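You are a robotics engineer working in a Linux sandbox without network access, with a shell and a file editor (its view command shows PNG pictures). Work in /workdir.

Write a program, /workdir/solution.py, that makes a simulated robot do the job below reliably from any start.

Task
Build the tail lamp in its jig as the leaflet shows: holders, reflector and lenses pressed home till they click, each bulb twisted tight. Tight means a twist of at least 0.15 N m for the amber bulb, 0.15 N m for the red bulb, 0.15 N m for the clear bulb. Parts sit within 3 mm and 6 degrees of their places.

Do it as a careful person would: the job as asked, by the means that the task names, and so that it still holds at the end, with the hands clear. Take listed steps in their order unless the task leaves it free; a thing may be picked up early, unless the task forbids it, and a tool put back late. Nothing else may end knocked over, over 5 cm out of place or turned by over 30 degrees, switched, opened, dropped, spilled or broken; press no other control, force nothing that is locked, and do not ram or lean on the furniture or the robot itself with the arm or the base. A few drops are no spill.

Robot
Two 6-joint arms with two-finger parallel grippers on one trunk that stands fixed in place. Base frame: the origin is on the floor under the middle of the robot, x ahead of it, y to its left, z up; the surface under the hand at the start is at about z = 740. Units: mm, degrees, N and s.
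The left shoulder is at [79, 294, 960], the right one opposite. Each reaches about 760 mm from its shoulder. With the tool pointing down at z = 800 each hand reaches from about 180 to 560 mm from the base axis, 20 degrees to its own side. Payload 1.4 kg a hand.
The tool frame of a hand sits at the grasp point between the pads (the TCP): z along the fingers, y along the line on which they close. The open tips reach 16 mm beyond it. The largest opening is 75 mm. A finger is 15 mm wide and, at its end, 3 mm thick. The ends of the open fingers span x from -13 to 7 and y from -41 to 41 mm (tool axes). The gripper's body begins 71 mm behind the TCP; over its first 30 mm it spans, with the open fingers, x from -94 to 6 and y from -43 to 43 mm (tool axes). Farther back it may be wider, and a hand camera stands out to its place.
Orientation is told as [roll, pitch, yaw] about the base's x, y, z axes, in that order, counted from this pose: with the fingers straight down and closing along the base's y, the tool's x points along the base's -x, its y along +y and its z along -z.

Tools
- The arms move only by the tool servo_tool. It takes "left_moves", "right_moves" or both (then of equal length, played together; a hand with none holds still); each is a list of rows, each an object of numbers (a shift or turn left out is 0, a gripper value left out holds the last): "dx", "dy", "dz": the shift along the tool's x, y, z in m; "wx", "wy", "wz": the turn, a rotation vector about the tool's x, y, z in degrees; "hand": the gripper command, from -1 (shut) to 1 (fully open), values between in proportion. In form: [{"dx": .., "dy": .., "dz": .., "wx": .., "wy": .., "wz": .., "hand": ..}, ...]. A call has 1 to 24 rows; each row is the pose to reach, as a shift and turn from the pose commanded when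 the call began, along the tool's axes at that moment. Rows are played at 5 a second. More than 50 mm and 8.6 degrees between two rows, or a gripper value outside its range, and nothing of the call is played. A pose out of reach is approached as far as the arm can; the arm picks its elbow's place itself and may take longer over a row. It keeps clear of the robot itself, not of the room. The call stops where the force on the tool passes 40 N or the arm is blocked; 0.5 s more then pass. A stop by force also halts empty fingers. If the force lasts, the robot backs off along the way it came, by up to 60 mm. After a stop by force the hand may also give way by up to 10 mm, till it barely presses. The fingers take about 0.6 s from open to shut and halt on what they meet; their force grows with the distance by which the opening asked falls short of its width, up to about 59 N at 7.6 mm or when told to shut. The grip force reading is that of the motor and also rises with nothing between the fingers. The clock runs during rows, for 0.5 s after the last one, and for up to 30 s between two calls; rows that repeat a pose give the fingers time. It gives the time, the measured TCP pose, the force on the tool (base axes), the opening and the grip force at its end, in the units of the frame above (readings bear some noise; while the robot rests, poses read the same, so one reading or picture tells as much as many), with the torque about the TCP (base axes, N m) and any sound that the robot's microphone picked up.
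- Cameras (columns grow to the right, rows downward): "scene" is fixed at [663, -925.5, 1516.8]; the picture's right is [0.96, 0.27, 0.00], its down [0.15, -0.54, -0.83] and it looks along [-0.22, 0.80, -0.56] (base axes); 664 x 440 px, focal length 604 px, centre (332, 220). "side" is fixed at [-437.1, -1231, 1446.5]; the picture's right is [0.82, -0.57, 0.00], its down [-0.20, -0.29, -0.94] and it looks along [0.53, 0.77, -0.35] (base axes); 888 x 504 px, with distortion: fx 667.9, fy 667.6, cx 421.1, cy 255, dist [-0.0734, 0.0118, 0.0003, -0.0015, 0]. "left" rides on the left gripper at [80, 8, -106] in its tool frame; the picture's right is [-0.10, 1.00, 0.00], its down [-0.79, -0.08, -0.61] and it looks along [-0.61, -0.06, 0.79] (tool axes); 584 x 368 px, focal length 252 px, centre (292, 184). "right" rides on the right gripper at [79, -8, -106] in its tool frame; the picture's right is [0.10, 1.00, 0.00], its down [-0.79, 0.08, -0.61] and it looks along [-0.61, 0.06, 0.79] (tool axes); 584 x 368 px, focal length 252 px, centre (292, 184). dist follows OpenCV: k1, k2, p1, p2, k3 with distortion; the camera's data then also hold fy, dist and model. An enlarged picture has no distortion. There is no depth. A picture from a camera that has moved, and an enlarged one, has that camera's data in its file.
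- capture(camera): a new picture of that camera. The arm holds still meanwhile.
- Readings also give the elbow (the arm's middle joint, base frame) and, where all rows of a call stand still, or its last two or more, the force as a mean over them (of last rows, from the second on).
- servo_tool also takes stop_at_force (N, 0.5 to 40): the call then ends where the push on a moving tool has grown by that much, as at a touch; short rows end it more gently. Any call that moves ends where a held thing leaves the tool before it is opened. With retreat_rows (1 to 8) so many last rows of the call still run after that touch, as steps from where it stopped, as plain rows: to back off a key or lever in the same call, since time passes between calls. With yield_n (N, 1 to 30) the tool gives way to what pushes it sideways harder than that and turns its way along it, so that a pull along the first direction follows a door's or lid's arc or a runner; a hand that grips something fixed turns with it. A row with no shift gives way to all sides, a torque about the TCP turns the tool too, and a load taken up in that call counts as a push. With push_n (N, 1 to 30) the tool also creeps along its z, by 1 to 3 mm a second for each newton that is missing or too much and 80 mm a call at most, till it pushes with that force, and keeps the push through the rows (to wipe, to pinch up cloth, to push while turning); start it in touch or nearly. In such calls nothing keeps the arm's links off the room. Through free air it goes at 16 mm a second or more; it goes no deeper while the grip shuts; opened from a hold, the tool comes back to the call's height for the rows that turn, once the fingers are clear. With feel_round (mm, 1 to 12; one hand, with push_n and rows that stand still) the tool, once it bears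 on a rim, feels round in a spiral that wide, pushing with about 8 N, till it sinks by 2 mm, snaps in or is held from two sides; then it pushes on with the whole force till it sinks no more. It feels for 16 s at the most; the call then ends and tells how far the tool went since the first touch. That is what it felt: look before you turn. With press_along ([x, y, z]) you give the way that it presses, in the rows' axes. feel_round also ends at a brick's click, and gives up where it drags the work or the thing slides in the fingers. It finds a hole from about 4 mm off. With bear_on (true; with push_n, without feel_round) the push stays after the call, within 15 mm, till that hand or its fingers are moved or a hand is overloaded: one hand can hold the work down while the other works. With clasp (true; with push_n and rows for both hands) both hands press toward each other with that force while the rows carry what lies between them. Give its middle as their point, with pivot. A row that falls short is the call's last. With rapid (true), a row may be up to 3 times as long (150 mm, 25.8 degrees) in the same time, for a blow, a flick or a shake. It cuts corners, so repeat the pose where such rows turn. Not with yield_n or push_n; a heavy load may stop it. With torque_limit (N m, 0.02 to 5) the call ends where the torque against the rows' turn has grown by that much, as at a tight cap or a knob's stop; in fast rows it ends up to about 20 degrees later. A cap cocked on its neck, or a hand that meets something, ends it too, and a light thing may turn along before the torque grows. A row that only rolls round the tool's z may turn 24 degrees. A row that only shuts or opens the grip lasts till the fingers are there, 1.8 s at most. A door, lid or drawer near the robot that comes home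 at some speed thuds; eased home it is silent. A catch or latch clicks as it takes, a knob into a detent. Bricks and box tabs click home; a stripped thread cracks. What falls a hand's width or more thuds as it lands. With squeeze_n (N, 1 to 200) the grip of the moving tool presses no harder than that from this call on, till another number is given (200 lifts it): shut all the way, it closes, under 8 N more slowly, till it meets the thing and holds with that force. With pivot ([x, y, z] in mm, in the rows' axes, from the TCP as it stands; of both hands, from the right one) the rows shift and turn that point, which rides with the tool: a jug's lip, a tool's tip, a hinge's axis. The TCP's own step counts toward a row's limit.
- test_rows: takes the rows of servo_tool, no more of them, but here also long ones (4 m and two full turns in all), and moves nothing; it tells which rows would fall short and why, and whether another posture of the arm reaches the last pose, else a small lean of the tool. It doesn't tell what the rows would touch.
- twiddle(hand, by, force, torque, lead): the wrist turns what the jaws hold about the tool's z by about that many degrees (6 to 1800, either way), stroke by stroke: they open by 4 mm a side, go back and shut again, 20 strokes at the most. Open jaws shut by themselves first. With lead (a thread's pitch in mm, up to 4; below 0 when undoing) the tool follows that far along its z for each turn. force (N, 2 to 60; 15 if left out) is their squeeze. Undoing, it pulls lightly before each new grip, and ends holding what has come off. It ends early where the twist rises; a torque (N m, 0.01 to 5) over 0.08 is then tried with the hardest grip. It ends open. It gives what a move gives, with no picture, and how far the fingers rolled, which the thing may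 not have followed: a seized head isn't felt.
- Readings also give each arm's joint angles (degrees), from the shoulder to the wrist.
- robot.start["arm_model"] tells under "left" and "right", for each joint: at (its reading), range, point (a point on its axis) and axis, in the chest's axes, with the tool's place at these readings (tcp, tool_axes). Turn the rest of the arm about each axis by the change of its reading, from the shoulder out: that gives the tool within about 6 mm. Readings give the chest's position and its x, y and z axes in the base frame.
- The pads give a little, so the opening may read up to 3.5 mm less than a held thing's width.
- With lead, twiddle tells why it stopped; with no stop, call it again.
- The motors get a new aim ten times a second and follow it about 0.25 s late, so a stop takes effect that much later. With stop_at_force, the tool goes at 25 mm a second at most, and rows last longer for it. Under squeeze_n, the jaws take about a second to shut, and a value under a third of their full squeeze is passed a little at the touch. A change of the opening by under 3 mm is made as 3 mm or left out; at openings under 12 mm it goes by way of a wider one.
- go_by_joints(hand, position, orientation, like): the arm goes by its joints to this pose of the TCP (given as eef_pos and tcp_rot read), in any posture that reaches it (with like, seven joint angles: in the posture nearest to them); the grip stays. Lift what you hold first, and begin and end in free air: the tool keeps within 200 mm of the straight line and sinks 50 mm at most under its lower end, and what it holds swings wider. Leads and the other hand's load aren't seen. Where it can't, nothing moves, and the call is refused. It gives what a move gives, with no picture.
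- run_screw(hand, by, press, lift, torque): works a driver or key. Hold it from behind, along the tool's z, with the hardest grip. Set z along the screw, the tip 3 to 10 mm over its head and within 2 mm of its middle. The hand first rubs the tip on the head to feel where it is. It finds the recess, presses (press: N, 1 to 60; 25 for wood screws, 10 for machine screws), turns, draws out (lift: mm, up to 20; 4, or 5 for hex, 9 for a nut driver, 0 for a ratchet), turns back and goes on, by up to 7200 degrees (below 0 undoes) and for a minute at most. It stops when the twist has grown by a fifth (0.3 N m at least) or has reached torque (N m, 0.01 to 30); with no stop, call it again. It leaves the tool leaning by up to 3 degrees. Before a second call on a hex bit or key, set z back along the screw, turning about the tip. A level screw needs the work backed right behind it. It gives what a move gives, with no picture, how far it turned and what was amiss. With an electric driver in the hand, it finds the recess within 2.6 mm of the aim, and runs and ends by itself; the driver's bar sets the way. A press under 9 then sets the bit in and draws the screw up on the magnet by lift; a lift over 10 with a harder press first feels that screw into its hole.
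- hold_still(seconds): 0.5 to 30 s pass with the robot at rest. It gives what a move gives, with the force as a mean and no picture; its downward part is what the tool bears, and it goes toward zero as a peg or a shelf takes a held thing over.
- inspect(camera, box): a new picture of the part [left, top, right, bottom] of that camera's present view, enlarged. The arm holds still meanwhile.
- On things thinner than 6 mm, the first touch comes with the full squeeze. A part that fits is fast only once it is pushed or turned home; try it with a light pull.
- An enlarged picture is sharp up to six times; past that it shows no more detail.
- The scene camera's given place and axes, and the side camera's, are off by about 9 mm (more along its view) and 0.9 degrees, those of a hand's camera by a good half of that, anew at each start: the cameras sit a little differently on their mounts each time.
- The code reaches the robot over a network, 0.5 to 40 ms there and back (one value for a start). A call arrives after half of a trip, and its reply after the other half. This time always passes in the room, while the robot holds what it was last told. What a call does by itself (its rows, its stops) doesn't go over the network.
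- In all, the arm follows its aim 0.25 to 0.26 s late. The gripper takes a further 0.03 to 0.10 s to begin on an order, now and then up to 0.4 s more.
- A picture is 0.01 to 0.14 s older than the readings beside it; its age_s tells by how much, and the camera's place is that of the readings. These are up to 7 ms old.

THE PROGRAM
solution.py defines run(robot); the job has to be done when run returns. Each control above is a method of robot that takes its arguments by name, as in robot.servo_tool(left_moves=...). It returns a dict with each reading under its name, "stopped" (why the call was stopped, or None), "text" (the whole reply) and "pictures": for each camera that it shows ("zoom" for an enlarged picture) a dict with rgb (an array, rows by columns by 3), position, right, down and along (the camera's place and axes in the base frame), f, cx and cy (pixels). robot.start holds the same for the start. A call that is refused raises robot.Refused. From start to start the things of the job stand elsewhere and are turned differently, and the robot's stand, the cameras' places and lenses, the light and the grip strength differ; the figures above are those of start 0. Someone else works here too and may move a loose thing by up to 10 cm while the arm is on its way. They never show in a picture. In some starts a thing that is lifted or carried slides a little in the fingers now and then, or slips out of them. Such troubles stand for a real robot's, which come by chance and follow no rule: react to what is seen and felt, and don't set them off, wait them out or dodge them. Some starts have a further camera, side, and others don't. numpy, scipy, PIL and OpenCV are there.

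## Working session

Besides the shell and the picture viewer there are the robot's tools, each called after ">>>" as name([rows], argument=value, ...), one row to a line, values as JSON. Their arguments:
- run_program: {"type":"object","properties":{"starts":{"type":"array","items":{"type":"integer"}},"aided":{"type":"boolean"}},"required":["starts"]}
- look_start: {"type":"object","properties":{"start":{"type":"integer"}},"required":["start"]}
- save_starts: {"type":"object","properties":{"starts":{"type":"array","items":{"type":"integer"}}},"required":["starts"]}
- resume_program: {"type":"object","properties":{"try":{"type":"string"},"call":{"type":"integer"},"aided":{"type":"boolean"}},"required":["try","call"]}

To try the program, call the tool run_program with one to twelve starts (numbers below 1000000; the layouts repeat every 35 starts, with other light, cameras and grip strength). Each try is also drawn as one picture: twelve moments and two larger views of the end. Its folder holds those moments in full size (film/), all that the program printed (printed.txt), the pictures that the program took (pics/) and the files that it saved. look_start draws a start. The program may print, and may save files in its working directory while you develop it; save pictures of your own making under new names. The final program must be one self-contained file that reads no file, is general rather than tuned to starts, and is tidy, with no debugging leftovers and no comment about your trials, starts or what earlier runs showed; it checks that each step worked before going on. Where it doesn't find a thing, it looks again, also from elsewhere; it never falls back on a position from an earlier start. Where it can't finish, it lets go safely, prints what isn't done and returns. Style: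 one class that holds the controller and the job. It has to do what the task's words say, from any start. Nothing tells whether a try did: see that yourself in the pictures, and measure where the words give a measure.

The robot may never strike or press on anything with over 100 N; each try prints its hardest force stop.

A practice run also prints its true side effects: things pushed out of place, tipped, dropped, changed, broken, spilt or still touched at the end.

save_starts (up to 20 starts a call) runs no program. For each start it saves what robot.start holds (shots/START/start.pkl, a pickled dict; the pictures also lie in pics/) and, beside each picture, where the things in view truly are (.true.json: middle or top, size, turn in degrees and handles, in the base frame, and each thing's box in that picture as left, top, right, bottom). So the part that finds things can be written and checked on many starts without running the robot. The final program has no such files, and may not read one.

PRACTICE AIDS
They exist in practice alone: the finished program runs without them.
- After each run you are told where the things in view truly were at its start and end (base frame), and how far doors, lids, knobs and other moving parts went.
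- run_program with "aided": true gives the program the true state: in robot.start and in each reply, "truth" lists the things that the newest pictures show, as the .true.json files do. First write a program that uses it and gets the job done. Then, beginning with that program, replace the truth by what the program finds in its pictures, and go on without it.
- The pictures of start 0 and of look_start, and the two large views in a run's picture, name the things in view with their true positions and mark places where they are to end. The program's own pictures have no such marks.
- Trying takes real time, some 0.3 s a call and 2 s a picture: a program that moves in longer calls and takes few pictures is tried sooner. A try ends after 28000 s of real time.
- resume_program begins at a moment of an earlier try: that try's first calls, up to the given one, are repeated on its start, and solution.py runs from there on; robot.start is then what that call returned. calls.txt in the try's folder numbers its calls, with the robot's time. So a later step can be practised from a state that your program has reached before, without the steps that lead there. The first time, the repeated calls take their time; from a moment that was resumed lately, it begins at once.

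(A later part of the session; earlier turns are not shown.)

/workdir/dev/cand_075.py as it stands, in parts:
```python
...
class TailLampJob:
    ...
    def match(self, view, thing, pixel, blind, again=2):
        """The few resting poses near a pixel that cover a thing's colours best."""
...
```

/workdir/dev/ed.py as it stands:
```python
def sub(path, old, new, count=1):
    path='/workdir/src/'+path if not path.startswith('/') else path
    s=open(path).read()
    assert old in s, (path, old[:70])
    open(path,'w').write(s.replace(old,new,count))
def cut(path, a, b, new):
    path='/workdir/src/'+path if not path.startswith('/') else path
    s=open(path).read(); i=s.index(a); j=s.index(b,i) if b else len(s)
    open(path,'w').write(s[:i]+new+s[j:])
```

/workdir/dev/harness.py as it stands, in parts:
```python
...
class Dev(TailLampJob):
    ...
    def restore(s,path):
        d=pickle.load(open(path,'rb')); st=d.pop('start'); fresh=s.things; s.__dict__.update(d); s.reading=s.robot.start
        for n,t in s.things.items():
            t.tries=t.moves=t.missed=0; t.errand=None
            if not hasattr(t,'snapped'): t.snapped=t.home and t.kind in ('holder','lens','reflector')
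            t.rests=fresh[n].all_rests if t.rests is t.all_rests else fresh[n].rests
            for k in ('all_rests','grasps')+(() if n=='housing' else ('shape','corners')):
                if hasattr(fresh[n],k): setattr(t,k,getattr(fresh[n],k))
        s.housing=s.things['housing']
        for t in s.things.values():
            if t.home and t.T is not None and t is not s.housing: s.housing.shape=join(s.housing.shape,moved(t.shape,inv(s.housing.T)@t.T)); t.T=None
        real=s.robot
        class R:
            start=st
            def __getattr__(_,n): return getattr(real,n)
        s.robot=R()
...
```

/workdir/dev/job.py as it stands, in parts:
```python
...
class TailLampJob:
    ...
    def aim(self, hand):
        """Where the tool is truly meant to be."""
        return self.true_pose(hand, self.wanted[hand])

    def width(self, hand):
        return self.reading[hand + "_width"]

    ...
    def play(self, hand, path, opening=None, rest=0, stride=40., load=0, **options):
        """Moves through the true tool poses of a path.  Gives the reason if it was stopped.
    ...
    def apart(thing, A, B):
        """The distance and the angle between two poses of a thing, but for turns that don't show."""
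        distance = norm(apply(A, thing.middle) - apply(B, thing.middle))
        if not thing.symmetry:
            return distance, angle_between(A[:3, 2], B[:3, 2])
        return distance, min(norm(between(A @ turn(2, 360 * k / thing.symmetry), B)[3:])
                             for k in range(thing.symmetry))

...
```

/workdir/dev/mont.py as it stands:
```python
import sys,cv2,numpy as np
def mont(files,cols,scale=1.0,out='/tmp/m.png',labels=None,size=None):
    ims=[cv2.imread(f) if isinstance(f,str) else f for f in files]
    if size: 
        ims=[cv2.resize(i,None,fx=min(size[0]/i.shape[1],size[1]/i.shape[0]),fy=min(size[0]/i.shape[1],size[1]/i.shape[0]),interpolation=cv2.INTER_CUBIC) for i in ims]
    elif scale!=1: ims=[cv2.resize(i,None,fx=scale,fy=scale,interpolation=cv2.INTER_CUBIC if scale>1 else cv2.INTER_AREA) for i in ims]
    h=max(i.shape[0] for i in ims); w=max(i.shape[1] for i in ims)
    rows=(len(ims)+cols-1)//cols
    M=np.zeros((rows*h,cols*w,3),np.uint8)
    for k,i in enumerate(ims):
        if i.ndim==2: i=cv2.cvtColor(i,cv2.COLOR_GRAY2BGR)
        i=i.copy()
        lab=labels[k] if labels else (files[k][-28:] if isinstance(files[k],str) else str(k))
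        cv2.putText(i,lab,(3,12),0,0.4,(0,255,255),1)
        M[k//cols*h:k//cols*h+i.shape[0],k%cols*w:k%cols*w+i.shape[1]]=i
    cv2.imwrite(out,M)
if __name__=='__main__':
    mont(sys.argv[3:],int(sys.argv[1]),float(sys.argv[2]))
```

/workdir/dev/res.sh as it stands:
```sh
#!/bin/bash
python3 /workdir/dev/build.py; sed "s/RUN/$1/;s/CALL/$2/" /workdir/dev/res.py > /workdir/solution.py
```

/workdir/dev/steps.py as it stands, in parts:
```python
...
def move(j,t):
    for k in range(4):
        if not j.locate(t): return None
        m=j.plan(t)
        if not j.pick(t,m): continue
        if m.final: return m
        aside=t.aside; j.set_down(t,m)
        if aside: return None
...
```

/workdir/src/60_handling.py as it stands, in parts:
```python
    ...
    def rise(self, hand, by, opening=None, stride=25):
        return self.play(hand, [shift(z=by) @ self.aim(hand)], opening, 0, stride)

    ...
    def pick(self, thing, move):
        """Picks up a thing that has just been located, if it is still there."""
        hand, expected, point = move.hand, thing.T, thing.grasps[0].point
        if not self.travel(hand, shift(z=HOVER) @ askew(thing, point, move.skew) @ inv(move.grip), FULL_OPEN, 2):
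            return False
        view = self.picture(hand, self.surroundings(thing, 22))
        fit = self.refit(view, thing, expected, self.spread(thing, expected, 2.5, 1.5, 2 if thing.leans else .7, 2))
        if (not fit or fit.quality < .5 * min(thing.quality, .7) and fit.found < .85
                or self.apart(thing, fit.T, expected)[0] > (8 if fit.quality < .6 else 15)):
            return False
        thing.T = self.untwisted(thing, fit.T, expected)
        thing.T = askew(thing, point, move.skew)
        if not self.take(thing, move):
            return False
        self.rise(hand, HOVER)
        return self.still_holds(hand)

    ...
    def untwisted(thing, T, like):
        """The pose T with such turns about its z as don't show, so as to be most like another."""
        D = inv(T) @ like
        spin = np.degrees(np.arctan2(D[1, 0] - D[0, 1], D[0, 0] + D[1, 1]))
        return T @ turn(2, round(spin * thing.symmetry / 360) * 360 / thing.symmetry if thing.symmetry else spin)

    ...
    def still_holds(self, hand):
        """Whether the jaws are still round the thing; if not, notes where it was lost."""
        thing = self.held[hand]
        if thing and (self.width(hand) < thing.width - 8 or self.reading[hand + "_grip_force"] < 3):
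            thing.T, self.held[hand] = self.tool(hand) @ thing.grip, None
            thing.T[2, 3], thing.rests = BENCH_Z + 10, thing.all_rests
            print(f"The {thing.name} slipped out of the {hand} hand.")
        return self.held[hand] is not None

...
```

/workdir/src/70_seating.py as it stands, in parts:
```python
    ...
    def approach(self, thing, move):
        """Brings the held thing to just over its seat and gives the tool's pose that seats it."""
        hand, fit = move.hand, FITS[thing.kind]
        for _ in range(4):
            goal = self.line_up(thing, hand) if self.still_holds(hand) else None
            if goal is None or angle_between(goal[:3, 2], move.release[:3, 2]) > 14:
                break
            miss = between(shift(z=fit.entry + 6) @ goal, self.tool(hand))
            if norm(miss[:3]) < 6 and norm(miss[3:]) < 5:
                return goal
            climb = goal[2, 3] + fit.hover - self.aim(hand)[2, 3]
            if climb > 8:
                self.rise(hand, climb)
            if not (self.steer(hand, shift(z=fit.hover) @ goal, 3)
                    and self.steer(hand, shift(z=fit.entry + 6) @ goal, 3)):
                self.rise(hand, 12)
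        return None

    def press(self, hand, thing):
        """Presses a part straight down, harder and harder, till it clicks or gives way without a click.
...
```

```bash
cd /workdir; cat src/50_survey.py | sed -n '60,170p'; sed -n '60,192p' src/30_sight.py
```

```text
            if self.jig_sightings(hand) < 4:
                views += self.get_bearings(hand)
        if self.jig.T is None:
            return False
        for view in views:
            self.place_view(view)
        self.find_leaflet(views)
        for thing in self.things.values():
            if thing.kind not in ("jig", "leaflet"):
                self.accept(thing, self.find(thing, views, slack=2), .1)
        return True

    @staticmethod
    def accept(thing, fit, least):
        """Takes a fit as a thing's pose if it is good enough.

        Turns that don't show are left out, and a thing that all but rests is taken to rest."""
        if not fit or fit.quality < least:
            return False
        axes = fit.T[:3, :3]
        if not thing.symmetry:
            x, y, z = axes[:, 2]
            axes = about(2, np.degrees(np.arctan2(y, x))) @ about(1, angle_between((x, y, z), (0, 0, 1)))
        up = max((rest[2, :3] for rest in thing.rests), key=lambda up: up @ axes[2])
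        thing.leans = angle_between(up, axes[2]) > (3 if thing.grasps else 15)
        level = step(np.r_[0, 0, 0, np.degrees(np.cross(up, axes[2])) * (not thing.leans)])
        thing.T, thing.quality = pose(apply(fit.T, thing.middle), axes) @ level @ shift(*-thing.middle), fit.quality
        if not thing.grasps:
            thing.T[2, 3] = BENCH_Z
        return True

    def surroundings(self, thing, by):
        return middle_of(thing) + (thing.radius + by) * np.vstack([np.eye(3)[:2], -np.eye(3)[:2],
                                                                   (0, 0, .4), (0, 0, -.4)])

    def examine(self, thing, view):
        """The best fit of a thing near its last place, resting or leaning."""
        fit = self.find(thing, [view], thing.T, tries=3)
        if fit and fit.quality < .6:
            leaning = self.find(thing, [view], fit.T, slack=8, tries=2)
            if leaning and leaning.quality > 1.15 * fit.quality:
                fit = leaning
        return self.which_way_up(thing, view, fit) if fit and thing.kind == "lens" else fit

    def sign_of_lie(self, view, lens, T):
        """Over 1 where a view shows a lens lying at T: by its rings or, upside down, by the bench seen through it."""
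        facing = abs(unit(apply(T, lens.middle) - view.T[:3, 3]) @ T[:3, 2])
        sign = (facing > .25) * ring_strength(view, T) / (.24 if abs(T[2, 2]) > .7 else .15)
        if T[2, 2] < -.7:
            bore = covered(view, T, rect(22, 22, 0)) & covered(view, T, rect(22, 22, LENS_TOP)) & ~view.mask
            if bore.sum() > 100:
                sign = max(sign, 1.2 - self.colour_map(view, lens.colour)[bore].mean())
        return sign

    def which_way_up(self, lens, view, fit):
        """A lens is all but a cube, so its top has to be told apart.  Failing that, a fallen one's fit is poor."""
        middle = shift(*lens.middle)
        lies = fit.T @ middle @ pose(axes=Rotation.create_group("O").as_matrix()) @ inv(middle)
        lies = [T for T in lies if any(rest[2, :3] @ T[2, :3] > .7 for rest in lens.all_rests)]
        signs = [self.sign_of_lie(view, lens, T) for T in lies]
        if max(signs) < 1.5 and fit.quality > .2:
            close = self.picture(view.hand, apply(fit.T, lens.corners), 1.3)
            signs = [self.sign_of_lie(close, lens, T) for T in lies]
        T, sure = lies[np.argmax(signs)], max(signs) > 1 and fit.quality > .2
        if T[:3, 2] @ fit.T[:3, 2] < .5 and (sure or lens.rests is lens.all_rests):
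            lens.rests = lens.all_rests
            fit = self.find(lens, [view], T, slack=3, tries=0)
        if fit and not sure and lens.rests is lens.all_rests:
            fit.quality = min(fit.quality, .3)
        return fit

    def locate(self, thing):
        """Finds a thing and its neighbours in a close look; searches the bench if it has gone.

        A poor fit will do at last, but never on the lamp, where the hand could take something else for it.
        Further looks at a lens are slanting ones, which show its rings also where it lies on its side."""
        for attempt in range(6):
            if attempt > 2:
                thing.rests = thing.all_rests
            if thing.T is None and not self.search(thing):
                return False
            hand, spot = self.plan(thing).hand, middle_of(thing)
            radial = np.degrees(np.arctan2(*(spot - self.shoulder[hand])[1::-1]))
            view = self.look(hand, spot, max(185, 2.1 * thing.radius), self.surroundings(thing, 45),
                             radial + (0, 0, 45, -45, 80, -80)[attempt],
                             -18 if attempt and thing.kind == "lens" else 10, opening=FULL_OPEN)
            fit = self.examine(thing, view)
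            on_lamp = fit and self.support(thing, apply(fit.T, thing.middle)) > BENCH_Z + BOARD_TOP + 5
            if self.accept(thing, fit, .45 if on_lamp else .35 if attempt < 3 else .2):
                if norm(middle_of(thing) - spot) < 35:
                    for other in self.loose():
                        if other is not thing and other.T is not None and norm(middle_of(other) - spot) < 75:
                            self.accept(other, self.find(other, [view], other.T, tries=2), .4)
                    return True
            elif not self.accept(thing, self.find(thing, [self.picture(hand)], thing.T, slack=2), .15) or attempt == 3:
                thing.T = None if attempt % 2 else thing.T
        return False

    def search(self, thing):
        """Looks over the whole bench for a thing."""
        views = []
        for hand in SIDE:
            views += self.overlook(hand)
            if self.accept(thing, self.find(thing, views, slack=2), .4):
                return True
        return self.accept(thing, self.find(thing, views, slack=4, tries=10), .1)
        colours = [thing.colour] + ["black"] * (thing.kind == "reflector" and thing.rests is thing.all_rests)
        found = ((np.max([self.colour_map(view, colour) for colour in colours], 0) > .5) & ~blind).astype(np.uint8)
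        found = cv2.morphologyEx(found, cv2.MORPH_OPEN, np.ones((3, 3), np.uint8))
        found = cv2.morphologyEx(found, cv2.MORPH_CLOSE, np.ones((5, 5), np.uint8))
        _, _, stats, centres = cv2.connectedComponentsWithStats(found)
        out = []
        for k in np.argsort(-stats[1:, cv2.CC_STAT_AREA])[:10] + 1:
            spot = on_plane(view, centres[k], BENCH_Z + thing.rests[0][2, 3] + thing.middle[2])
            outline = pixels(view, shift(*spot[:2], BENCH_Z) @ thing.rests[0], thing.corners)
            ratio = stats[k, cv2.CC_STAT_AREA] / max(cv2.contourArea(cv2.convexHull(outline.astype(np.float32))), 1)
            distance = norm(spot - view.T[:3, 3])
            if ratio > .1 and distance < 900:
                out.append((min(ratio / .7, 1, 1.5 / ratio) / (distance + 300), centres[k]))
        return sorted(out, key=lambda blob: -blob[0])

    def match(self, view, thing, pixel, blind, again=2):
        """The few resting poses near a pixel that cover a thing's colours best."""
        height = apply(thing.rests[0], thing.middle)[2]
        floor = self.support(thing, on_plane(view, pixel, BENCH_Z + 5 + height))
        spot = on_plane(view, pixel, floor + height)
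        scale = 24 * apply(inv(view.T), spot)[2] / (thing.radius * view.f)
        warp = np.c_[scale * np.eye(2), 56 - scale * np.asarray(pixel)]
        small = Record(T=view.T, f=view.f * scale, centre=(view.centre - pixel) * scale + 38, size=np.array([76, 76]))
        evidence, tried = {}, []
        for colour in {p.colour for p in thing.shape.patches} & set(COLOURS):
            vote = ((2 * self.colour_map(view, colour) - .9) * ~blind).astype(np.float32)
            evidence[colour] = cv2.warpAffine(cv2.GaussianBlur(vote, (0, 0), max(.4 / scale, .3)), warp, (112, 112))
        for r, rest in enumerate(thing.rests):
            upright = abs(rest[2, 2]) > .9
            span = 360 if not upright else 360 / thing.symmetry if thing.symmetry else 1
            for yaw in np.arange(0, span, 15 if thing.radius < 60 else 6):
                T = shift(*spot[:2], floor) @ turn(2, yaw) @ rest
                score = sum(cv2.matchTemplate(evidence[colour], area.astype(np.float32), cv2.TM_CCORR)
                            for colour, area in painted(small, thing, T).items() if colour in evidence)
                _, best, _, corner = cv2.minMaxLoc(score)
                moved = on_plane(view, pixel + (np.array(corner) - 18) / scale, spot[2])
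                tried.append((best, r, shift(*(moved - spot)) @ T))
        tried.sort(key=lambda entry: -entry[0])
        chosen = [tried[0][1:]]
        for score, r, T in tried:
            same = [other for k, other in chosen if k == r]
            if score > .75 * tried[0][0] and len(same) < 3 and all(self.apart(thing, T, U)[1] > 40 for U in same):
                chosen.append((r, T))
        better = pixels(view, chosen[0][1], thing.middle)
        if again and norm(better - pixel) * scale > (2 if thing.radius > 60 else 8):
            return self.match(view, thing, better, blind, again - 1)
        return [T for _, T in chosen]

    @staticmethod
    def apart(thing, A, B):
        """The distance and the angle between two poses of a thing, but for turns that don't show."""
        distance = norm(apply(A, thing.middle) - apply(B, thing.middle))
        if not thing.symmetry:
            return distance, angle_between(A[:3, 2], B[:3, 2])
        return distance, min(norm(between(A @ turn(2, 360 * k / thing.symmetry), B)[3:])
                             for k in range(thing.symmetry))

    @staticmethod
    def spread(thing, T, across, up, tilt, yaw):
        """The covariance of a thing's pose from deviations of its middle in the base's axes."""
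        J = carried(pose(thing.middle, T[:3, :3].T))
        return J @ np.diag(np.square([across, across, up, tilt, tilt, yaw])) @ J.T

    def agreement(self, view, thing, T, blind):
        """How well the colours agree with a thing at T, from 0 to 1, and how much of it shows."""
        X = apply(inv(view.T) @ T, thing.corners)
        outline = project(view, X).astype(np.float32)
        size = max(cv2.contourArea(cv2.convexHull(outline)), 1)
        rim = int(np.sqrt(size) / 7) + 2
        low, high = np.clip([outline.min(0) - rim, outline.max(0) + rim + 1], 0, view.size).astype(int)
        if X[:, 2].min() < 20 or (high - low).min() < 4:
            return 0., 0.
        window = np.s_[low[1]:high[1], low[0]:high[0]]
        areas = painted(Record(T=view.T, f=view.f, centre=view.centre - low, size=high - low), thing, T)
        whole, open_ = np.logical_or.reduce(list(areas.values())), ~blind[window]
        right = sum((self.colour_map(view, colour)[window] if colour in COLOURS else area)[area & open_].sum()
                    for colour, area in areas.items())
        spilt = self.colour_map(view, thing.colour)[window][grown(whole, rim) & ~grown(whole, 1) & open_].sum()
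        shown = (whole & open_).sum()
        return right / (shown + spilt + 1), min(shown / size, 1.)

    def settle(self, view, thing, T, slack=1.):
        """Fits a thing that rests at about T."""
        depth = max(apply(inv(view.T) @ T, thing.middle)[2], 50)
        T = shift(z=self.support(thing, apply(T, thing.middle)) - apply(T, thing.corners)[:, 2].min()) @ T
        return fit_edges(view, thing.shape, T, self.spread(thing, T, 15, slack, slack, 15),
                         max(thing.radius / 14, 3.5) * view.f / depth, view.mask)

    def find(self, thing, views, near=None, slack=1., tries=5):
        """The fit of a thing that agrees best with these views, if need be within 120 mm of a pose."""
        blinds, fits = [self.blind(view, thing) for view in views], []
        spot = None if near is None else apply(near, thing.middle)
        blobs = [(promise, k, pixel) for k, view in enumerate(views)
                 for promise, pixel in self.blobs(view, thing, blinds[k])
                 if near is None or norm(on_plane(view, pixel, spot[2]) - spot) < 120 + thing.radius]
        guesses = [(k, T) for _, k, pixel in sorted(blobs, key=lambda blob: -blob[0])[:tries]
                   for T in self.match(views[k], thing, pixel, blinds[k])]
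        for k, T in guesses + [(0, near)] * (near is not None):
            fit = self.settle(views[k], thing, T, slack)
            if fit and (not thing.grasps or self.on_bench(apply(fit.T, thing.middle))):
                colour, shown = np.array([self.agreement(v, thing, fit.T, b) for v, b in zip(views, blinds)]).T
                fit.colour, fit.view = colour @ shown / max(shown.sum(), .7), views[k]
                fit.quality = fit.colour * fit.found
                fits.append(fit)
        for view in views:
            view.colours.clear()
        return max(fits, key=lambda fit: fit.quality * np.sqrt(fit.hits.sum()), default=None)

    def find_leaflet(self, views):
        """Finds the leaflet's lower edge, beyond the jig, in a plan of the bench made from the views."""
        leaflet, edge = self.things["leaflet"], np.inf
        slope = leaflet.corners[:, 2].max() / leaflet.corners[:, 1].max()
        x, y = np.meshgrid(np.arange(-480, 481, 4.), np.arange(20, 441, 4.))
        strip = np.full((17, 121), -1, np.float32)
        strip[9:, 8:-8] = 1
        frames = [self.jig.T @ shift(z=-JIG_TOP) @ turn(2, yaw) for yaw in range(-24, 25, 2)]
        for _ in range(2):
            tried = []
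            for frame in frames:
                votes = np.zeros(x.shape, np.float32)
                for view in views:
                    X = apply(inv(view.T) @ frame, np.stack([x, y, slope * np.clip(y - edge, 0, 40)], -1))
                    vote = ((2 * self.colour_map(view, "white") - 1) * ~view.mask).astype(np.float32)
                    votes += (cv2.remap(vote, project(view, X).astype(np.float32), None, cv2.INTER_LINEAR)
                              * (X[..., 2] > 50))
                _, score, _, (i, j) = cv2.minMaxLoc(cv2.matchTemplate(np.clip(votes, -1, 1), strip, cv2.TM_CCORR))
                tried.append((score, x[0, i + 60], y[j + 9, 0] - 2, frame))
            score, middle, edge, frame = max(tried, key=lambda entry: entry[0])
            frames = [frame]
        if score > .35 * strip.size:
            leaflet.T = frame @ shift(middle, edge)

    # ------------------------------------------------------------ calibration
```

```bash
cd /workdir; cat dev/pc.py | head -20; python3 dev/pc.py 077_start1022 3 0.8 537 544 580 585 588 592; n=$(grep -n LOST runs/077_start1022/log.txt | head -1 | cut -d: -f1); grep -E "^ refit clear lens" runs/077_start1022/log.txt | awk '{print $4,$5,$6}' | sort | uniq -c | sort -rn | head -8
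```

```text
import sys,glob,os,re
sys.path.insert(0,'/workdir/dev')
from mont import mont
def pics(run):
    d=glob.glob(f'/workdir/runs/{run}*')[0]
    calls=[int(l.split()[0]) for l in open(d+'/calls.txt') if re.search('inspect|capture',l) and l.split()[0].isdigit()]
    files=sorted((f for f in glob.glob(d+'/pics/*.png') if not os.path.basename(f).startswith('000')),key=lambda f:int(os.path.basename(f).split('_')[0]))
    return calls,files
if __name__=='__main__':
    c,f=pics(sys.argv[1]); print(len(c),len(f),c[:8],[os.path.basename(x) for x in f[:8]],c[-3:],[os.path.basename(x) for x in f[-3:]])
    m=dict(zip(c[-len(f):],f)); ns=[int(a) for a in sys.argv[4:]]
    mont([m[n] for n in ns],int(sys.argv[2]),float(sys.argv[3]),labels=[str(n) for n in ns])
320 320 [5, 8, 11, 14, 17, 20, 23, 26] ['005_left.png', '009_left.png', '012_left.png', '015_left.png', '019_left.png', '023_left.png', '026_left.png', '030_left.png'] [1079, 1082, 1087] ['1141_zoom.png', '1144_zoom.png', '1149_scene.png']
     20 q0.12 found0.70 col0.17
     13 q0.12 found0.71 col0.17
     10 q0.12 found0.69 col0.17
      8 q0.12 found0.72 col0.17
      5 q0.12 found0.68 col0.17
      4 q0.11 found0.68 col0.17
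      3 q0.11 found0.67 col0.17
      2 q0.11 found0.66 col0.17
```

View /tmp/m.png

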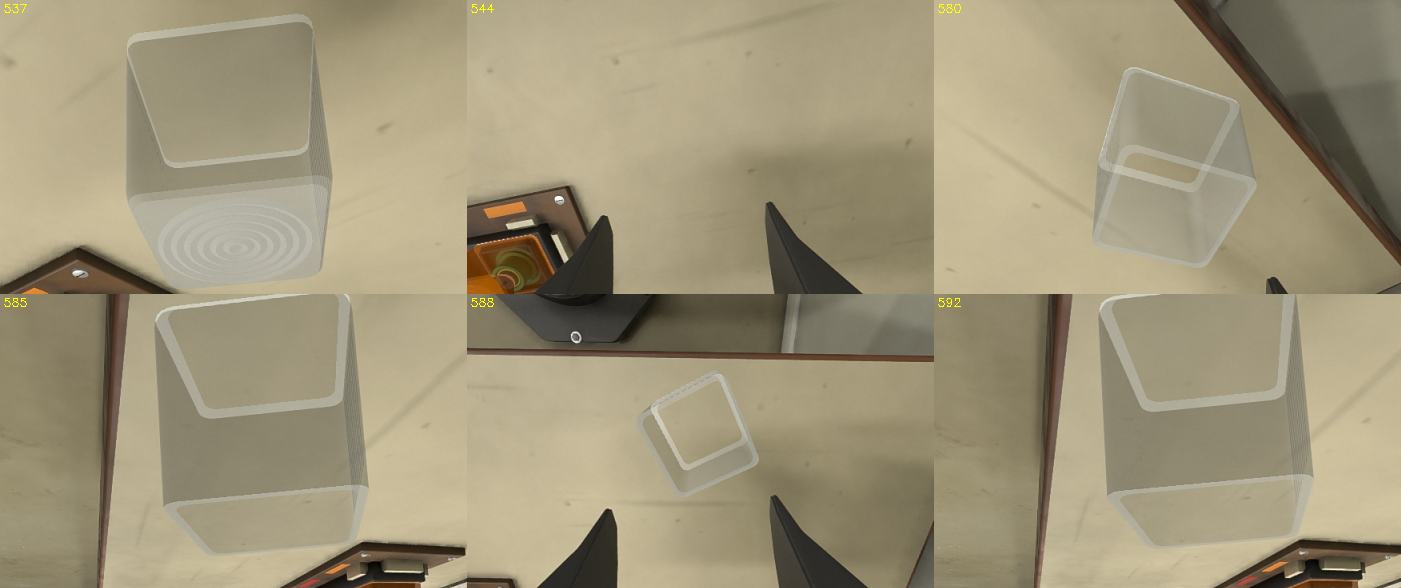

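```bash
cd /workdir; grep -n "balked" src/15_things.py; grep -n "def list_things" -A12 src/15_things.py | head -5; sed -n '20,75p' src/15_things.py; cat dev/res.py; ls runs/077_start1022/st; ls dev/*.py | tr '\n' ' '
```

```text
73:def list_things():
74-    things = {"jig": make_thing("jig", "brown", jig_shape(), 1),
75-              "leaflet": make_thing("leaflet", "white", leaflet_shape(), 1),
76-              "board": make_thing("board", "wood", board_shape(), 1),
77-              "housing": make_thing("housing", "black", housing_shape(), 1)}
    "red glass": ((.1, 1.6), (-.09, .2), (-1.6, .5)),
    "clear glass": ((-.2, .02), (.03, .3), (-.7, 1)),
}


# How the parts go in, in the leaflet's order: the heights over its seat at which a part clears its neighbours,
# clears the rim and catches, its play to the sides, the gap that the jaws have room to open by, the most that
# it is pressed with, and by how many degrees it may lie askew between the open jaws.
FITS = {"housing": Record(hover=40, entry=11, catch=0, play=3.6, gap=JAW_GAP, press=0, skew=0),
        "holder": Record(hover=40, entry=12, catch=6, play=3.2, gap=2.6, press=27, skew=24),
        "bulb": Record(hover=40, entry=12, catch=0, play=2.4, gap=JAW_GAP, press=0, skew=26),
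        "reflector": Record(hover=34, entry=4, catch=1, play=2, gap=3, press=33, skew=24),
        "lens": Record(hover=72, entry=6, catch=1, play=2, gap=3, press=33, skew=14)}


def alike(one, other):
    """Whether two colours can be taken for each other."""
    return all(a[0] < b[1] - .05 and b[0] < a[1] - .05 for a, b in zip(COLOURS[one], COLOURS[other]))


def make_thing(kind, colour, shape, symmetry, tilts=(0,), falls=()):
    """symmetry tells in how many turns about its z it looks the same; 0 stands for round.

    It rests at one of the tilts, or after a fall at one of the falls."""
    corners = np.vstack([body.corners for body in shape.solids])
    middle = (corners.min(0) + corners.max(0)) / 2
    rests = []
    for tilt in tilts + falls:
        T = turn(1, tilt) @ shift(*-middle)
        rests.append(shift(z=-apply(T, corners)[:, 2].min()) @ T)
    return Record(kind=kind, colour=colour, shape=shape, symmetry=symmetry, rests=rests[:len(tilts)], all_rests=rests,
                  corners=corners, middle=middle, radius=norm(corners - middle, axis=1).max(),
                  T=None, errand=None, home=False, snapped=False, aside=False, tries=0, moves=0, missed=0)


def make_grasps(thing, hold, width, leans, floor=-np.inf, cost=0., seats=True):
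    """The ways to grip a thing.  Each has the tool's poses in the thing's axes for all turns that don't show.

    The hold's origin comes between the pads, which close along its y.  Coming from above, the fingers
    stay higher on the thing than floor.  A grasp is worse for seating where the hand's camera sees a
    bulb's base hidden behind its globe."""
    turns = turn(2, np.linspace(0, 360, thing.symmetry or 24, endpoint=False))
    point, grasps = hold[:3, 3] * (1 if thing.symmetry == 1 else (0, 0, 1)), []
    for lean in leans:
        G = hold @ turn(1, lean) @ pose(axes=DOWN) @ shift(*-PAD)
        if abs(lean) < 75:
            G = shift(z=max(floor - apply(G, hand_points(width)[:36])[:, 2].min(), 0)) @ G
        grasps.append(Record(poses=turns @ G, point=point, width=width, lean=lean,
                             cost=cost + (thing.kind in ("reflector", "lens")) * (lean / 30) ** 2 * seats,
                             seating=4 * (thing.kind == "bulb" and lean > 12) if seats else 999))
    return grasps


def list_things():
    things = {"jig": make_thing("jig", "brown", jig_shape(), 1),
              "leaflet": make_thing("leaflet", "white", leaflet_shape(), 1),
import sys
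sys.path.insert(0,'/workdir/dev')
from harness import *
def run(robot):
    j=resumed(robot,'/workdir/runs/RUN/st/CALL.pkl'); Dev.survey=lambda s:True; j.run()
1009.pkl
114.pkl
142.pkl
172.pkl
201.pkl
247.pkl
305.pkl
351.pkl
428.pkl
460.pkl
531.pkl
64.pkl
644.pkl
717.pkl
790.pkl
863.pkl
936.pkl
dev/abscal.py dev/abscal2.py dev/build.py dev/bulbz.py dev/calres.py dev/cand_075.py dev/casev.py dev/colstat.py dev/dbg16.py dev/dbg16b.py dev/devtools.py dev/ed.py dev/elbow.py dev/evalclose.py dev/evalfind.py dev/evalline.py dev/evalplan.py dev/evalrings.py dev/evalwedge.py dev/fallback_041.py dev/fallback_049.py dev/fallback_070.py dev/fingercal.py dev/fr.py dev/fr2.py dev/fr3.py dev/fr4.py dev/full.py dev/geo.py dev/harness.py dev/jigcal.py dev/job.py dev/kfit.py dev/kin.py dev/leafchk.py dev/lensset.py dev/list.py dev/misses.py dev/mont.py dev/oblique.py dev/partcal.py dev/pc.py dev/plan16.py dev/plan16b.py dev/presses.py dev/pulltest.py dev/reach16.py dev/reach16b.py dev/recal.py dev/res.py dev/rings2.py dev/shapefit.py dev/showcase.py dev/steps.py dev/truej.py 
```

```bash
cd /workdir/dev; python3 - <<'EOF'
from ed import *
sub('15_things.py','''                  T=None, errand=None, home=False, snapped=False, aside=False, tries=0, moves=0, missed=0)''',
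'''                  T=None, errand=None, home=False, snapped=False, aside=False, tries=0, moves=0, missed=0, doubts=0)''')
sub('60_handling.py','''        """Picks up a thing that has just been located, if it is still there."""''',
'''        """Picks up a thing that has just been located, if it is still there.

        Where that is in doubt, it is next looked at from another side, and its outline counts for more."""''')
sub('60_handling.py','''and fit.found < .85
                or self.apart(thing, fit.T, expected)[0] > (8 if fit.quality < .6 else 15)):
            return False
        thing.T = self.untwisted(thing, fit.T, expected)
''','''and fit.found < max(.85 - thing.doubts / 10, .55)
                or self.apart(thing, fit.T, expected)[0] > (8 if fit.quality < .6 else 15)):
            self.failed += [self.aim(hand)] * (thing.doubts > 0)
            thing.doubts += 1
            return False
        thing.T, thing.doubts = self.untwisted(thing, fit.T, expected), 0
''')
sub('70_seating.py','''                self.rise(hand, 12)
        return None
''','''                self.rise(hand, 12)
        self.failed += [move.release] * (thing.tries > 1)
        return None
''')
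s=open('harness.py').read().replace("t.tries=t.moves=t.missed=0;","t.tries=t.moves=t.missed=t.doubts=0;"); open('harness.py','w').write(s)
EOF
cd ..; awk 'length>120{print FILENAME": "FNR}' src/*.py; dev/res.sh 077_start1022 644
```

```text
(no output)
```

>>> resume_program(try="077_start1022", call=644, aided=true)

```text
start 1022: the program ran to its end; ended at 919 s after 94 calls; force stops 0; side effects: none; picture: runs/078_start1022/film.png
truly, at the start (base frame, mm): tail lamp housing middle [324.0, 76.0, 752.0], turned -81.0 degrees; green bulb holder middle [505.0, -62.0, 763.0], turned -93.0 degrees; blue bulb holder middle [608.0, -83.0, 755.0], turned 143.0 degrees; yellow bulb holder middle [415.0, 35.0, 755.0], turned -38.0 degrees; amber bulb middle [288.0, -302.0, 751.0], turned 175.0 degrees; red bulb middle [307.0, -408.0, 751.0], turned -19.0 degrees; clear bulb middle [361.0, -153.0, 751.0], turned 138.0 degrees; red reflector middle [602.0, -202.0, 747.0], turned 29.0 degrees; amber lens middle [605.0, 95.0, 768.0], turned -90.0 degrees; red lens middle [567.0, 228.0, 768.0], turned -155.0 degrees; clear lens middle [416.0, 258.0, 768.0], turned -29.0 degrees; bulb board middle [459.0, -285.0, 751.0], turned -93.0 degrees
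truly, at the end (base frame, mm): tail lamp housing middle [500.0, 1.0, 760.0], turned -90.0 degrees; green bulb holder middle [500.0, 87.0, 769.0], turned 158.0 degrees; blue bulb holder middle [500.0, 25.0, 769.0], turned 76.0 degrees; yellow bulb holder middle [500.0, -37.0, 769.0], turned 153.0 degrees; amber bulb middle [500.0, 87.0, 792.0], turned 69.0 degrees; red bulb middle [500.0, 25.0, 792.0], turned -9.0 degrees; clear bulb middle [500.0, -37.0, 792.0], turned 79.0 degrees; red reflector middle [500.0, -93.0, 773.0], turned 90.0 degrees; amber lens middle [500.0, 87.0, 795.0], turned 180.0 degrees; red lens middle [500.0, 25.0, 795.0], turned 90.0 degrees; clear lens middle [500.0, -37.0, 795.0], turned -91.0 degrees; bulb board middle [459.0, -285.0, 751.0], turned -93.0 degrees; orange lead middle [327.0, -555.0, 743.0]; white lead middle [415.0, -555.0, 743.0]; orange plug middle [306.0, -653.0, 747.0], turned -180.0 degrees; green lead middle [503.0, -555.0, 743.0]
The tail lamp is built.
```

```bash
cd /workdir; grep -hE "LOST" -B2 runs/077_start1023/log.txt | cut -c1-260; grep -hE "w[2-6][0-9]\.[0-9] g[0-2] " runs/0[5-7]*/log.txt | grep -c . ; cat > solution.py <<'EOF'
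def run(robot):
    r=robot.start
    print(r['text'][:1500])
    for k in range(3):
        r=robot.capture(camera='left')
        print([ (t['name'],t['centre'],t['tilt']) for t in r.get('truth',[]) if 'clear lens' in t['name']])
        r=robot.hold_still(seconds=.5)
        print(r['clock'],r['left_width'],r['left_grip_force'])
EOF
```

```text
  #94 t129 r1 sque50.0 at[304.6 -40.9 762.6] F[0.4 2.  8.3] M0.04 w57.5 g53 
  #95 t131 r3  at[305.2 -39.6 821.6] F[ 1.1  0.  -1. ] M-0.02 w13.2 g0 stopped in row 3 (right hand): the held thing left the tool; the commanded pose is now the measured one
 LOST slip housing lean-12 w57.5 #95
6311
```

>>> resume_program(try="077_start1022", call=541, aided=true)

```text
start 1022: the program ran to its end; ended at 682 s after 6 calls; force stops 0; side effects: tl back lens is still touched; picture: runs/079_start1022/film.png
truly, at the start (base frame, mm): tail lamp housing middle [324.0, 76.0, 752.0], turned -81.0 degrees; green bulb holder middle [505.0, -62.0, 763.0], turned -93.0 degrees; blue bulb holder middle [608.0, -83.0, 755.0], turned 143.0 degrees; yellow bulb holder middle [415.0, 35.0, 755.0], turned -38.0 degrees; amber bulb middle [288.0, -302.0, 751.0], turned 175.0 degrees; red bulb middle [307.0, -408.0, 751.0], turned -19.0 degrees; clear bulb middle [361.0, -153.0, 751.0], turned 138.0 degrees; red reflector middle [602.0, -202.0, 747.0], turned 29.0 degrees; amber lens middle [605.0, 95.0, 768.0], turned -90.0 degrees; red lens middle [567.0, 228.0, 768.0], turned -155.0 degrees; clear lens middle [416.0, 258.0, 768.0], turned -29.0 degrees; bulb board middle [459.0, -285.0, 751.0], turned -93.0 degrees
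truly, at the end (base frame, mm): tail lamp housing middle [500.0, -1.0, 760.0], turned -90.0 degrees; green bulb holder middle [500.0, 85.0, 769.0], turned 158.0 degrees; blue bulb holder middle [500.0, 23.0, 769.0], turned 76.0 degrees; yellow bulb holder middle [500.0, -39.0, 769.0], turned 153.0 degrees; amber bulb middle [500.0, 86.0, 792.0], turned 69.0 degrees; red bulb middle [500.0, 23.0, 792.0], turned -9.0 degrees; clear bulb middle [500.0, -39.0, 792.0], turned 79.0 degrees; red reflector middle [500.0, -95.0, 773.0], turned 90.0 degrees; amber lens middle [500.0, 85.0, 795.0], turned 180.0 degrees; red lens middle [500.0, 23.0, 795.0], turned 90.0 degrees; clear lens middle [414.0, 258.0, 817.0], turned -29.0 degrees; bulb board middle [459.0, -285.0, 751.0], turned -93.0 degrees; orange lead middle [327.0, -555.0, 743.0]; white lead middle [415.0, -555.0, 743.0]; orange plug middle [306.0, -653.0, 747.0], turned -180.0 degrees; green lead middle [503.0, -555.0, 743.0]
clock: 679.4
left_eef_pos: [412.0, 261.8, 844.2]
left_tcp_rot: [-0.1, -37.5, -29.3]
left_wrist_force: [-0.5, -0.2, -1.7]
left_moment: [0.04, 0.0, 0.0]
left_width: 55.9
left_grip_force: 0.3
left_joint angles: [1.1, 7.8, 0.0, 134.5, 3.7, 73.2, -23.1]
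left_elbow: [116.0, 299.1, 1222.0]
right_eef_pos: [258.9, -328.1, 997.9]
right_tcp_rot: [-0.6, -10.8, -2.5]
right_wrist_force: [0.0, 0.4, -0.3]
right_moment: [0.0, 0.01, -0.01]
right_width: 75.0
right_grip_force: 0.0
right_joint angles: [-7.2, -15.8, 0.0, 113.2, 71.8, 89.8, -4.6]
right_elbow: [8.0, -293.0, 1213.9]
left joints allow a turn about the tool's z of: [90.0, -150.0]
chest position: [0.0, -0.2, 960.0]
chest axes: [[1.0, 0.0, 0.0], [0.0, 1.0, 0.0], [0.0, 0.0, 1.0]]
[('clear lens', [418.0, 258.0, 830.0], 1)]
680.4 55.7 16.3
[('clear lens', [414.0, 258.0, 817.0], 2)]
681.5 55.7 16.3
[('clear lens', [414.0, 258.0, 817.0], 2)]
682.5 55.7 16.0
```

```bash
cd /workdir; cp dev/cand_075.py solution.py; cat > /tmp/slips.py <<'EOF'
import re,glob,sys
n=0
for f in sorted(glob.glob('/workdir/runs/0[4-9]*/log.txt')+glob.glob('/workdir/runs/1*/log.txt')):
    if f.split('/')[-2]<sys.argv[1]: continue
    n+=1; last={}; L=open(f).read().splitlines()
    for i,l in enumerate(L):
        m=re.match(r' +#(\d+) t\d+ ([lr])(\S+) (.*?) ?at\[(.*?)\].* w([\d.]+) g(-?\d+)(.*)',l)
        if not m: continue
        c,h,rows,opt,at,w,g,rest=m.groups(); w=float(w); g=int(g)
        if h in last:
            pw,pg=last[h]
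            if pg>=10 and pw>8 and 'sque' not in opt and (g<.5*pg or w<pw-8):
                nxt=next((x for x in L[i+1:i+6] if x.startswith('= ')),'')
                print(f.split('/')[-2],'#'+c,h+rows,opt,f'w{pw}->{w} g{pg}->{g}','LEFT' if 'left the tool' in rest else '', 'thud' if 'thud' in rest else '', nxt[2:40])
        last[h]=(w,g)
print(n,'logs')
EOF
python3 /tmp/slips.py 053
```

```text
056_start2108 #174 r3  w23.9->25.1 g53->0   pick yellow holder -> True #174 t230
056_start2108 #203 r3  w23.6->25.5 g52->0   pick amber bulb -> True #203 t267
056_start2108 #507 r15  w55.1->0.0 g53->41 LEFT  insert red lens -> False #507 t680
056_start2112 #488 l21  w55.5->0.0 g46->6 LEFT  insert amber lens -> False #488 t704
056_start2117 #505 r24  w55.0->0.0 g54->42 LEFT  insert clear lens -> False #505 t688
056_start2117 #697 l24  w55.0->0.0 g54->42 LEFT thud set_down clear lens -> None #697 t926
060_start2117 #524 r24  w55.0->0.0 g54->34 LEFT  set_down clear lens -> None #524 t709
064_start2119 #388 l3  w55.6->46.7 g15->0 LEFT  pick amber lens -> False #388 t525
064_start2119 #398 l3  w55.6->46.4 g15->0 LEFT  pick amber lens -> False #398 t538
064_start2119 #413 l17  w55.6->26.0 g15->0 LEFT  insert amber lens -> False #413 t554
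065_start2119 #388 l3  w55.1->0.0 g50->38 LEFT  pick amber lens -> False #388 t524
065_start2119 #403 l15  w55.4->0.0 g50->38 LEFT  set_down amber lens -> None #403 t542
068_start3015 #183 l3  w23.9->25.1 g45->0   pick yellow holder -> False #183 t246
068_start3015 #240 r3  w24.1->24.6 g45->0   pick yellow holder -> False #240 t340
071_start1013 #176 l3  w23.7->0.0 g54->42 LEFT  pick blue holder -> False #176 t234
071_start3021 #441 l3  w55.8->23.4 g13->0 LEFT  pick clear lens -> False #441 t589
071_start3023 #648 l3  w55.6->52.9 g15->0   pick clear lens -> False #648 t883
073_start3025 #475 l12  w55.5->28.2 g15->0 LEFT  insert amber lens -> False #475 t629
074_start3025 #212 l2 stop12 w24.3->0.0 g50->38 LEFT  caught  -> False #213 t280
077_start1022 #541 l3  w55.6->55.9 g15->0   pick clear lens -> False #541 t679
077_start1023 #95 r3  w57.5->13.2 g53->0 LEFT  pick housing -> False #95 t131
78 logs
```

```bash
cd /workdir/dev; python3 - <<'EOF'
from ed import *
sub('60_handling.py','''        """Whether the jaws are still round the thing; if not, notes where it was lost."""
        thing = self.held[hand]
        if thing and (self.width(hand) < thing.width - 8 or self.reading[hand + "_grip_force"] < 3):
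''','''        """Whether the jaws, shut anew if their grip is slack, are round the thing; if not, notes where it was lost."""
        thing = self.held[hand]
        if thing and self.reading[hand + "_grip_force"] < 3:
            self.play(hand, [], 0, 3)
        if thing and self.width(hand) < thing.width - 8:
''')
EOF
cd ..; awk 'length>120{print FILENAME": "FNR}' src/*.py; grep -E "^ *#(17[4-9]|18[0-9]|20[3-9]|21[0-9]) |SLID|lineup.*#(1[78][0-9]|2[01][0-9])$|^= insert (yellow|amber bulb)" runs/056_start2108/log.txt | cut -c1-120 | head -40; dev/res.sh 077_start1022 531
```

```text
  #174 t230 r3  at[ 436.9 -468.8  834.9] F[ 1.5 -0.6 -1.4] M-0.03 w25.1 g0 
  #176 t234 r20  at[498.4 -86.2 829.6] F[-1.4 -0.9  1.3] M0.05 w23.9 g53 
 lineup yellow holder est[-0.4  2.9 39.8] tilt0 err[-0.5 -0.1  0.1] ttilt1 #177
  #178 t236 r2 stop12 at[500.7 -89.3 829.4] F[ 0.1  0.1 -0.5] M0.0 w23.9 g53 
  #179 t238 r3 stop12 at[501.1 -89.5 806.2] F[-0.8 -0.6 -0.5] M-0.01 w23.9 g53 
 lineup yellow holder est[ 1.9 -0.3 17.2] tilt1 err[-1.2 -0.3  0.5] ttilt1 #180
  #181 t240 r2 stop12 at[499.1 -89.7 803. ] F[-0.3  0.   0.4] M-0.02 w23.9 g53 
  #182 t241 r4 stop10 at[497.5 -88.4 794.3] F[-0.7 -0.6  8.4] M0.0 w23.9 g53 
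  #183 t242 r2  at[496.8 -89.  794. ] F[2.5 0.5 7.2] M0.01 w23.9 g52 
  #184 t243 r2  at[496.4 -88.9 789.6] F[ 0.4  0.3 10.8] M0.01 w23.9 g53 
  #185 t244 r2  at[496.2 -88.9 786.8] F[-1.8 -1.3 18.5] M-0.03 w23.9 g53 heard: snap
  #186 t245 r2  at[497.  -87.2 790.9] F[-0.2 -0.1  0.6] M0.0 w23.9 g53 
  #187 t246 r1 sque200 at[495.6 -88.1 789.7] F[ 1.5 -0.1 -0.6] M-0.02 w30.0 g0 
  #188 t247 r2  at[502.1 -86.9 833.2] F[ 0.5 -0.2 -0.3] M-0.01 w30.0 g0 
= insert yellow holder -> True #188 t247
  #203 t267 r3  at[ 593.8 -219.   815.6] F[ 0.2  0.5 -0.8] M0.0 w25.5 g0 
  #205 t273 r24  at[370.7  -7.9 834.9] F[1.6 2.5 0.6] M0.02 w23.6 g53 
  #206 t274 r4  at[357.4   0.  818.8] F[-0.6 -1.   0.8] M-0.03 w23.6 g53 
  #208 t277 r5 stop12 at[355.6   3.5 777.9] F[-0.5  0.5  1.5] M0.03 w23.6 g53 
  #209 t278 r5 stop7 at[355.4   2.2 761.5] F[-0.4 -0.7  5. ] M-0.01 w23.6 g53 
  #210 t279 r2  at[354.4   2.6 763.2] F[ 1.8  1.7 -1.1] M0.02 w23.6 g53 
  #211 t280 r1 sque200 at[355.8   2.9 764.1] F[-0.2  0.1 -0.5] M0.0 w35.7 g0 
  #212 t281 r2  at[359.5   5.8 808.1] F[-0.1 -0.7  0.3] M0.05 w35.7 g0 
  #214 t284 r13  at[367.4   8.8 850.9] F[-1.9 -2.4  0. ] M0.01 w74.5 g0 
  #217 t288 r12  at[350.5   4.5 818.7] F[-0.3  0.  -0.4] M-0.03 w74.5 g0 
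  #219 t290 r3 stop12 at[354.9   5.3 791. ] F[-0.1 -0.5  0.2] M-0.02 w36.5 g0 
= insert amber bulb -> False #237 t312
= insert amber bulb -> True #270 t358
```

>>> resume_program(try="077_start1022", call=531, aided=true)

```text
start 1022: the program ran to its end; ended at 788 s after 84 calls; force stops 0; side effects: none; picture: runs/080_start1022/film.png
truly, at the start (base frame, mm): tail lamp housing middle [324.0, 76.0, 752.0], turned -81.0 degrees; green bulb holder middle [505.0, -62.0, 763.0], turned -93.0 degrees; blue bulb holder middle [608.0, -83.0, 755.0], turned 143.0 degrees; yellow bulb holder middle [415.0, 35.0, 755.0], turned -38.0 degrees; amber bulb middle [288.0, -302.0, 751.0], turned 175.0 degrees; red bulb middle [307.0, -408.0, 751.0], turned -19.0 degrees; clear bulb middle [361.0, -153.0, 751.0], turned 138.0 degrees; red reflector middle [602.0, -202.0, 747.0], turned 29.0 degrees; amber lens middle [605.0, 95.0, 768.0], turned -90.0 degrees; red lens middle [567.0, 228.0, 768.0], turned -155.0 degrees; clear lens middle [416.0, 258.0, 768.0], turned -29.0 degrees; bulb board middle [459.0, -285.0, 751.0], turned -93.0 degrees
truly, at the end (base frame, mm): tail lamp housing middle [500.0, 0.0, 760.0], turned -90.0 degrees; green bulb holder middle [500.0, 86.0, 769.0], turned 158.0 degrees; blue bulb holder middle [500.0, 24.0, 769.0], turned 76.0 degrees; yellow bulb holder middle [500.0, -38.0, 769.0], turned 153.0 degrees; amber bulb middle [500.0, 86.0, 792.0], turned 69.0 degrees; red bulb middle [500.0, 24.0, 792.0], turned -9.0 degrees; clear bulb middle [500.0, -38.0, 792.0], turned 79.0 degrees; red reflector middle [500.0, -94.0, 773.0], turned 90.0 degrees; amber lens middle [500.0, 86.0, 795.0], turned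 180.0 degrees; red lens middle [500.0, 24.0, 795.0], turned 90.0 degrees; clear lens middle [500.0, -38.0, 795.0], turned 0.0 degrees; bulb board middle [459.0, -285.0, 751.0], turned -93.0 degrees; orange lead middle [327.0, -555.0, 743.0]; white lead middle [415.0, -555.0, 743.0]; orange plug middle [306.0, -653.0, 747.0], turned -180.0 degrees; green lead middle [503.0, -555.0, 743.0]
The clear lens slipped out of the left hand.
The tail lamp is built.
```

```bash
cd /workdir; cp dev/cand_075.py solution.py; grep -vE "^ (plan|wayup)" runs/080_start1022/log.txt | sed -n '6,52p' | cut -c1-200
```

```text
 refit clear lens q0.34 found0.77 col0.44 n286 d[3.1 1.5 1.6] rot[-1.2 -0.1  0.4] #537 true[416.0, 258.0, 768.0] tilt0 mine[416.2 260.3 766.1]
= pick clear lens -> False #537 t673
  #539 t677 l13  at[435.8 252.2 856. ] F[-2.5  0.5 -1.1] M0.02 w75.0 g0 
 accept clear lens True q0.80 at[412.5 259.9 763.6] tilt2 err[-3.5  1.9 -4.4] ttilt0 #540
= locate clear lens -> True #540 t677
  #542 t681 l13  at[407.  262.9 839.8] F[ 0.3  1.  -0.8] M0.02 w75.0 g0 
 refit clear lens q0.32 found0.75 col0.42 n255 d[ 4.5 -0.9  0.9] rot[-0.6 -0.1  0.1] #543 true[416.0, 258.0, 768.0] tilt0 mine[417.  259.  764.5]
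= pick clear lens -> False #543 t681
  #545 t684 l13  at[435.5 251.  855.7] F[-1.   0.2  1.1] M0.01 w75.0 g0 
 accept clear lens True q0.79 at[412.7 259.3 763.8] tilt2 err[-3.3  1.3 -4.2] ttilt0 #546
= locate clear lens -> True #546 t684
  #548 t688 l15  at[410.4 253.9 838.5] F[ 1.4 -1.  -0.2] M-0.03 w75.0 g0 
 refit clear lens q0.76 found0.92 col0.82 n250 d[3.2 0.1 1.3] rot[ 0.2 -0.9  0.1] #549 true[416.0, 258.0, 768.0] tilt0 mine[415.8 259.4 765.2]
  #550 t690 l4 stop12 at[412.  254.3 809.5] F[-0.6  0.1  1.4] M-0.03 w67.1 g0 
  #551 t692 l7 stop10 at[411.7 254.1 779.8] F[0.  0.3 1.1] M-0.01 w67.1 g0 
 lower left-0.2 None
  #552 t694 l1 sque16.0 at[412.4 253.3 779.9] F[-0.5  0.7 -0.2] M-0.01 w55.6 g16 
  #553 t695 l3  at[413.2 253.2 840.5] F[ 0.2  0.4 -1.4] M-0.05 w55.6 g16 
= pick clear lens -> True #553 t695
  #555 t698 l24  at[419.1 235.7 909.8] F[ 0.2 -0.5 -0.7] M0.01 w28.7 g0 stopped in row 4 (left hand): the held thing left the tool; the commanded pose is now the measured one
  #556 t699 l3  at[419.2 235.8 909.8] F[0.9 0.5 0. ] M-0.01 w11.1 g0 
 LOST slip clear lens lean-36 w55.6 #556
= insert clear lens -> False #556 t699
= install clear lens -> False #556 t699
  #558 t703 l15  at[452.6  25.7 885.9] F[-1.8  0.7 -0.2] M0.02 w75.0 g0 
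 refit jig q0.32 found0.94 col0.34 n431 d[-0.4 -1.6  0.1] rot[-0.1 -0.4 -0.2] #559 
 refit housing q0.62 found0.87 col0.71 n538 d[ 0.8 -0.8  0.4] rot[ 0.9 -0.5 -0.2] #559 true[500.0, -1.0, 760.0] tilt0 mine[497.7  -1.7 760.1]
= sight_seated housing -> [ 0.9  1.   0.4  0.9 -0.5 -0.2] #559 t703
= check_housing  -> True #559 t703
= left_standing clear lens -> False #559 t703
  #561 t706 l8  at[444.5 226.8 872.2] F[-4.2  0.3 -0.2] M0.01 w75.0 g0 
 accept clear lens True q0.80 at[429.9 238.2 763.8] tilt2 err[-4.1  1.2 -4.2] ttilt0 #562
= locate clear lens -> True #562 t706
  #564 t709 l7  at[427.8 238.8 841. ] F[ 1.9 -0.2 -0.9] M0.04 w75.0 g0 
 refit clear lens q0.65 found0.90 col0.72 n294 d[ 2.2 -0.8  2.8] rot[-0.8 -0.2  0.1] #565 true[434.0, 237.0, 768.0] tilt0 mine[432.2 237.4 766.6]
  #566 t711 l3 stop12 at[431.7 238.5 814. ] F[-0.3  0.6  0.4] M0.04 w65.9 g0 
  #567 t713 l7 stop10 at[430.9 237.7 783.7] F[0.6 0.4 0.4] M0.01 w65.9 g0 
 lower left-0.4 None
  #568 t715 l1 sque16.0 at[431.4 237.3 781.9] F[-1.2 -0.1  1.1] M0.0 w55.6 g16 
  #569 t716 l3  at[433.2 237.3 841.6] F[0.1 0.4 0.2] M0.02 w55.6 g16 
= pick clear lens -> True #569 t716
  #571 t720 l16  at[345.4   2.8 843.7] F[-0.7  1.7  0. ] M-0.05 w55.6 g16 
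 refit clear lens q0.73 found0.96 col0.76 n194 d[-0.3 -0.2  0.4] rot[-0.3  0.5 -0.2] #572 true[347.0, 1.0, 829.0] tilt1 mine[344.7   2.4 828.6]
  #573 t722 l5 stop12 at[346.8  -1.2 798.4] F[ 0.6 -0.2  0.9] M0.0 w55.6 g16 
  #574 t724 l5 stop7 at[345.8  -0.7 783. ] F[1.2 0.  6.9] M0.01 w55.6 g17 
 lower left3.6 clear lens
  #575 t725 l2  at[345.4  -0.8 784.5] F[ 1.5 -0.4 -1.4] M-0.01 w55.6 g16 
```

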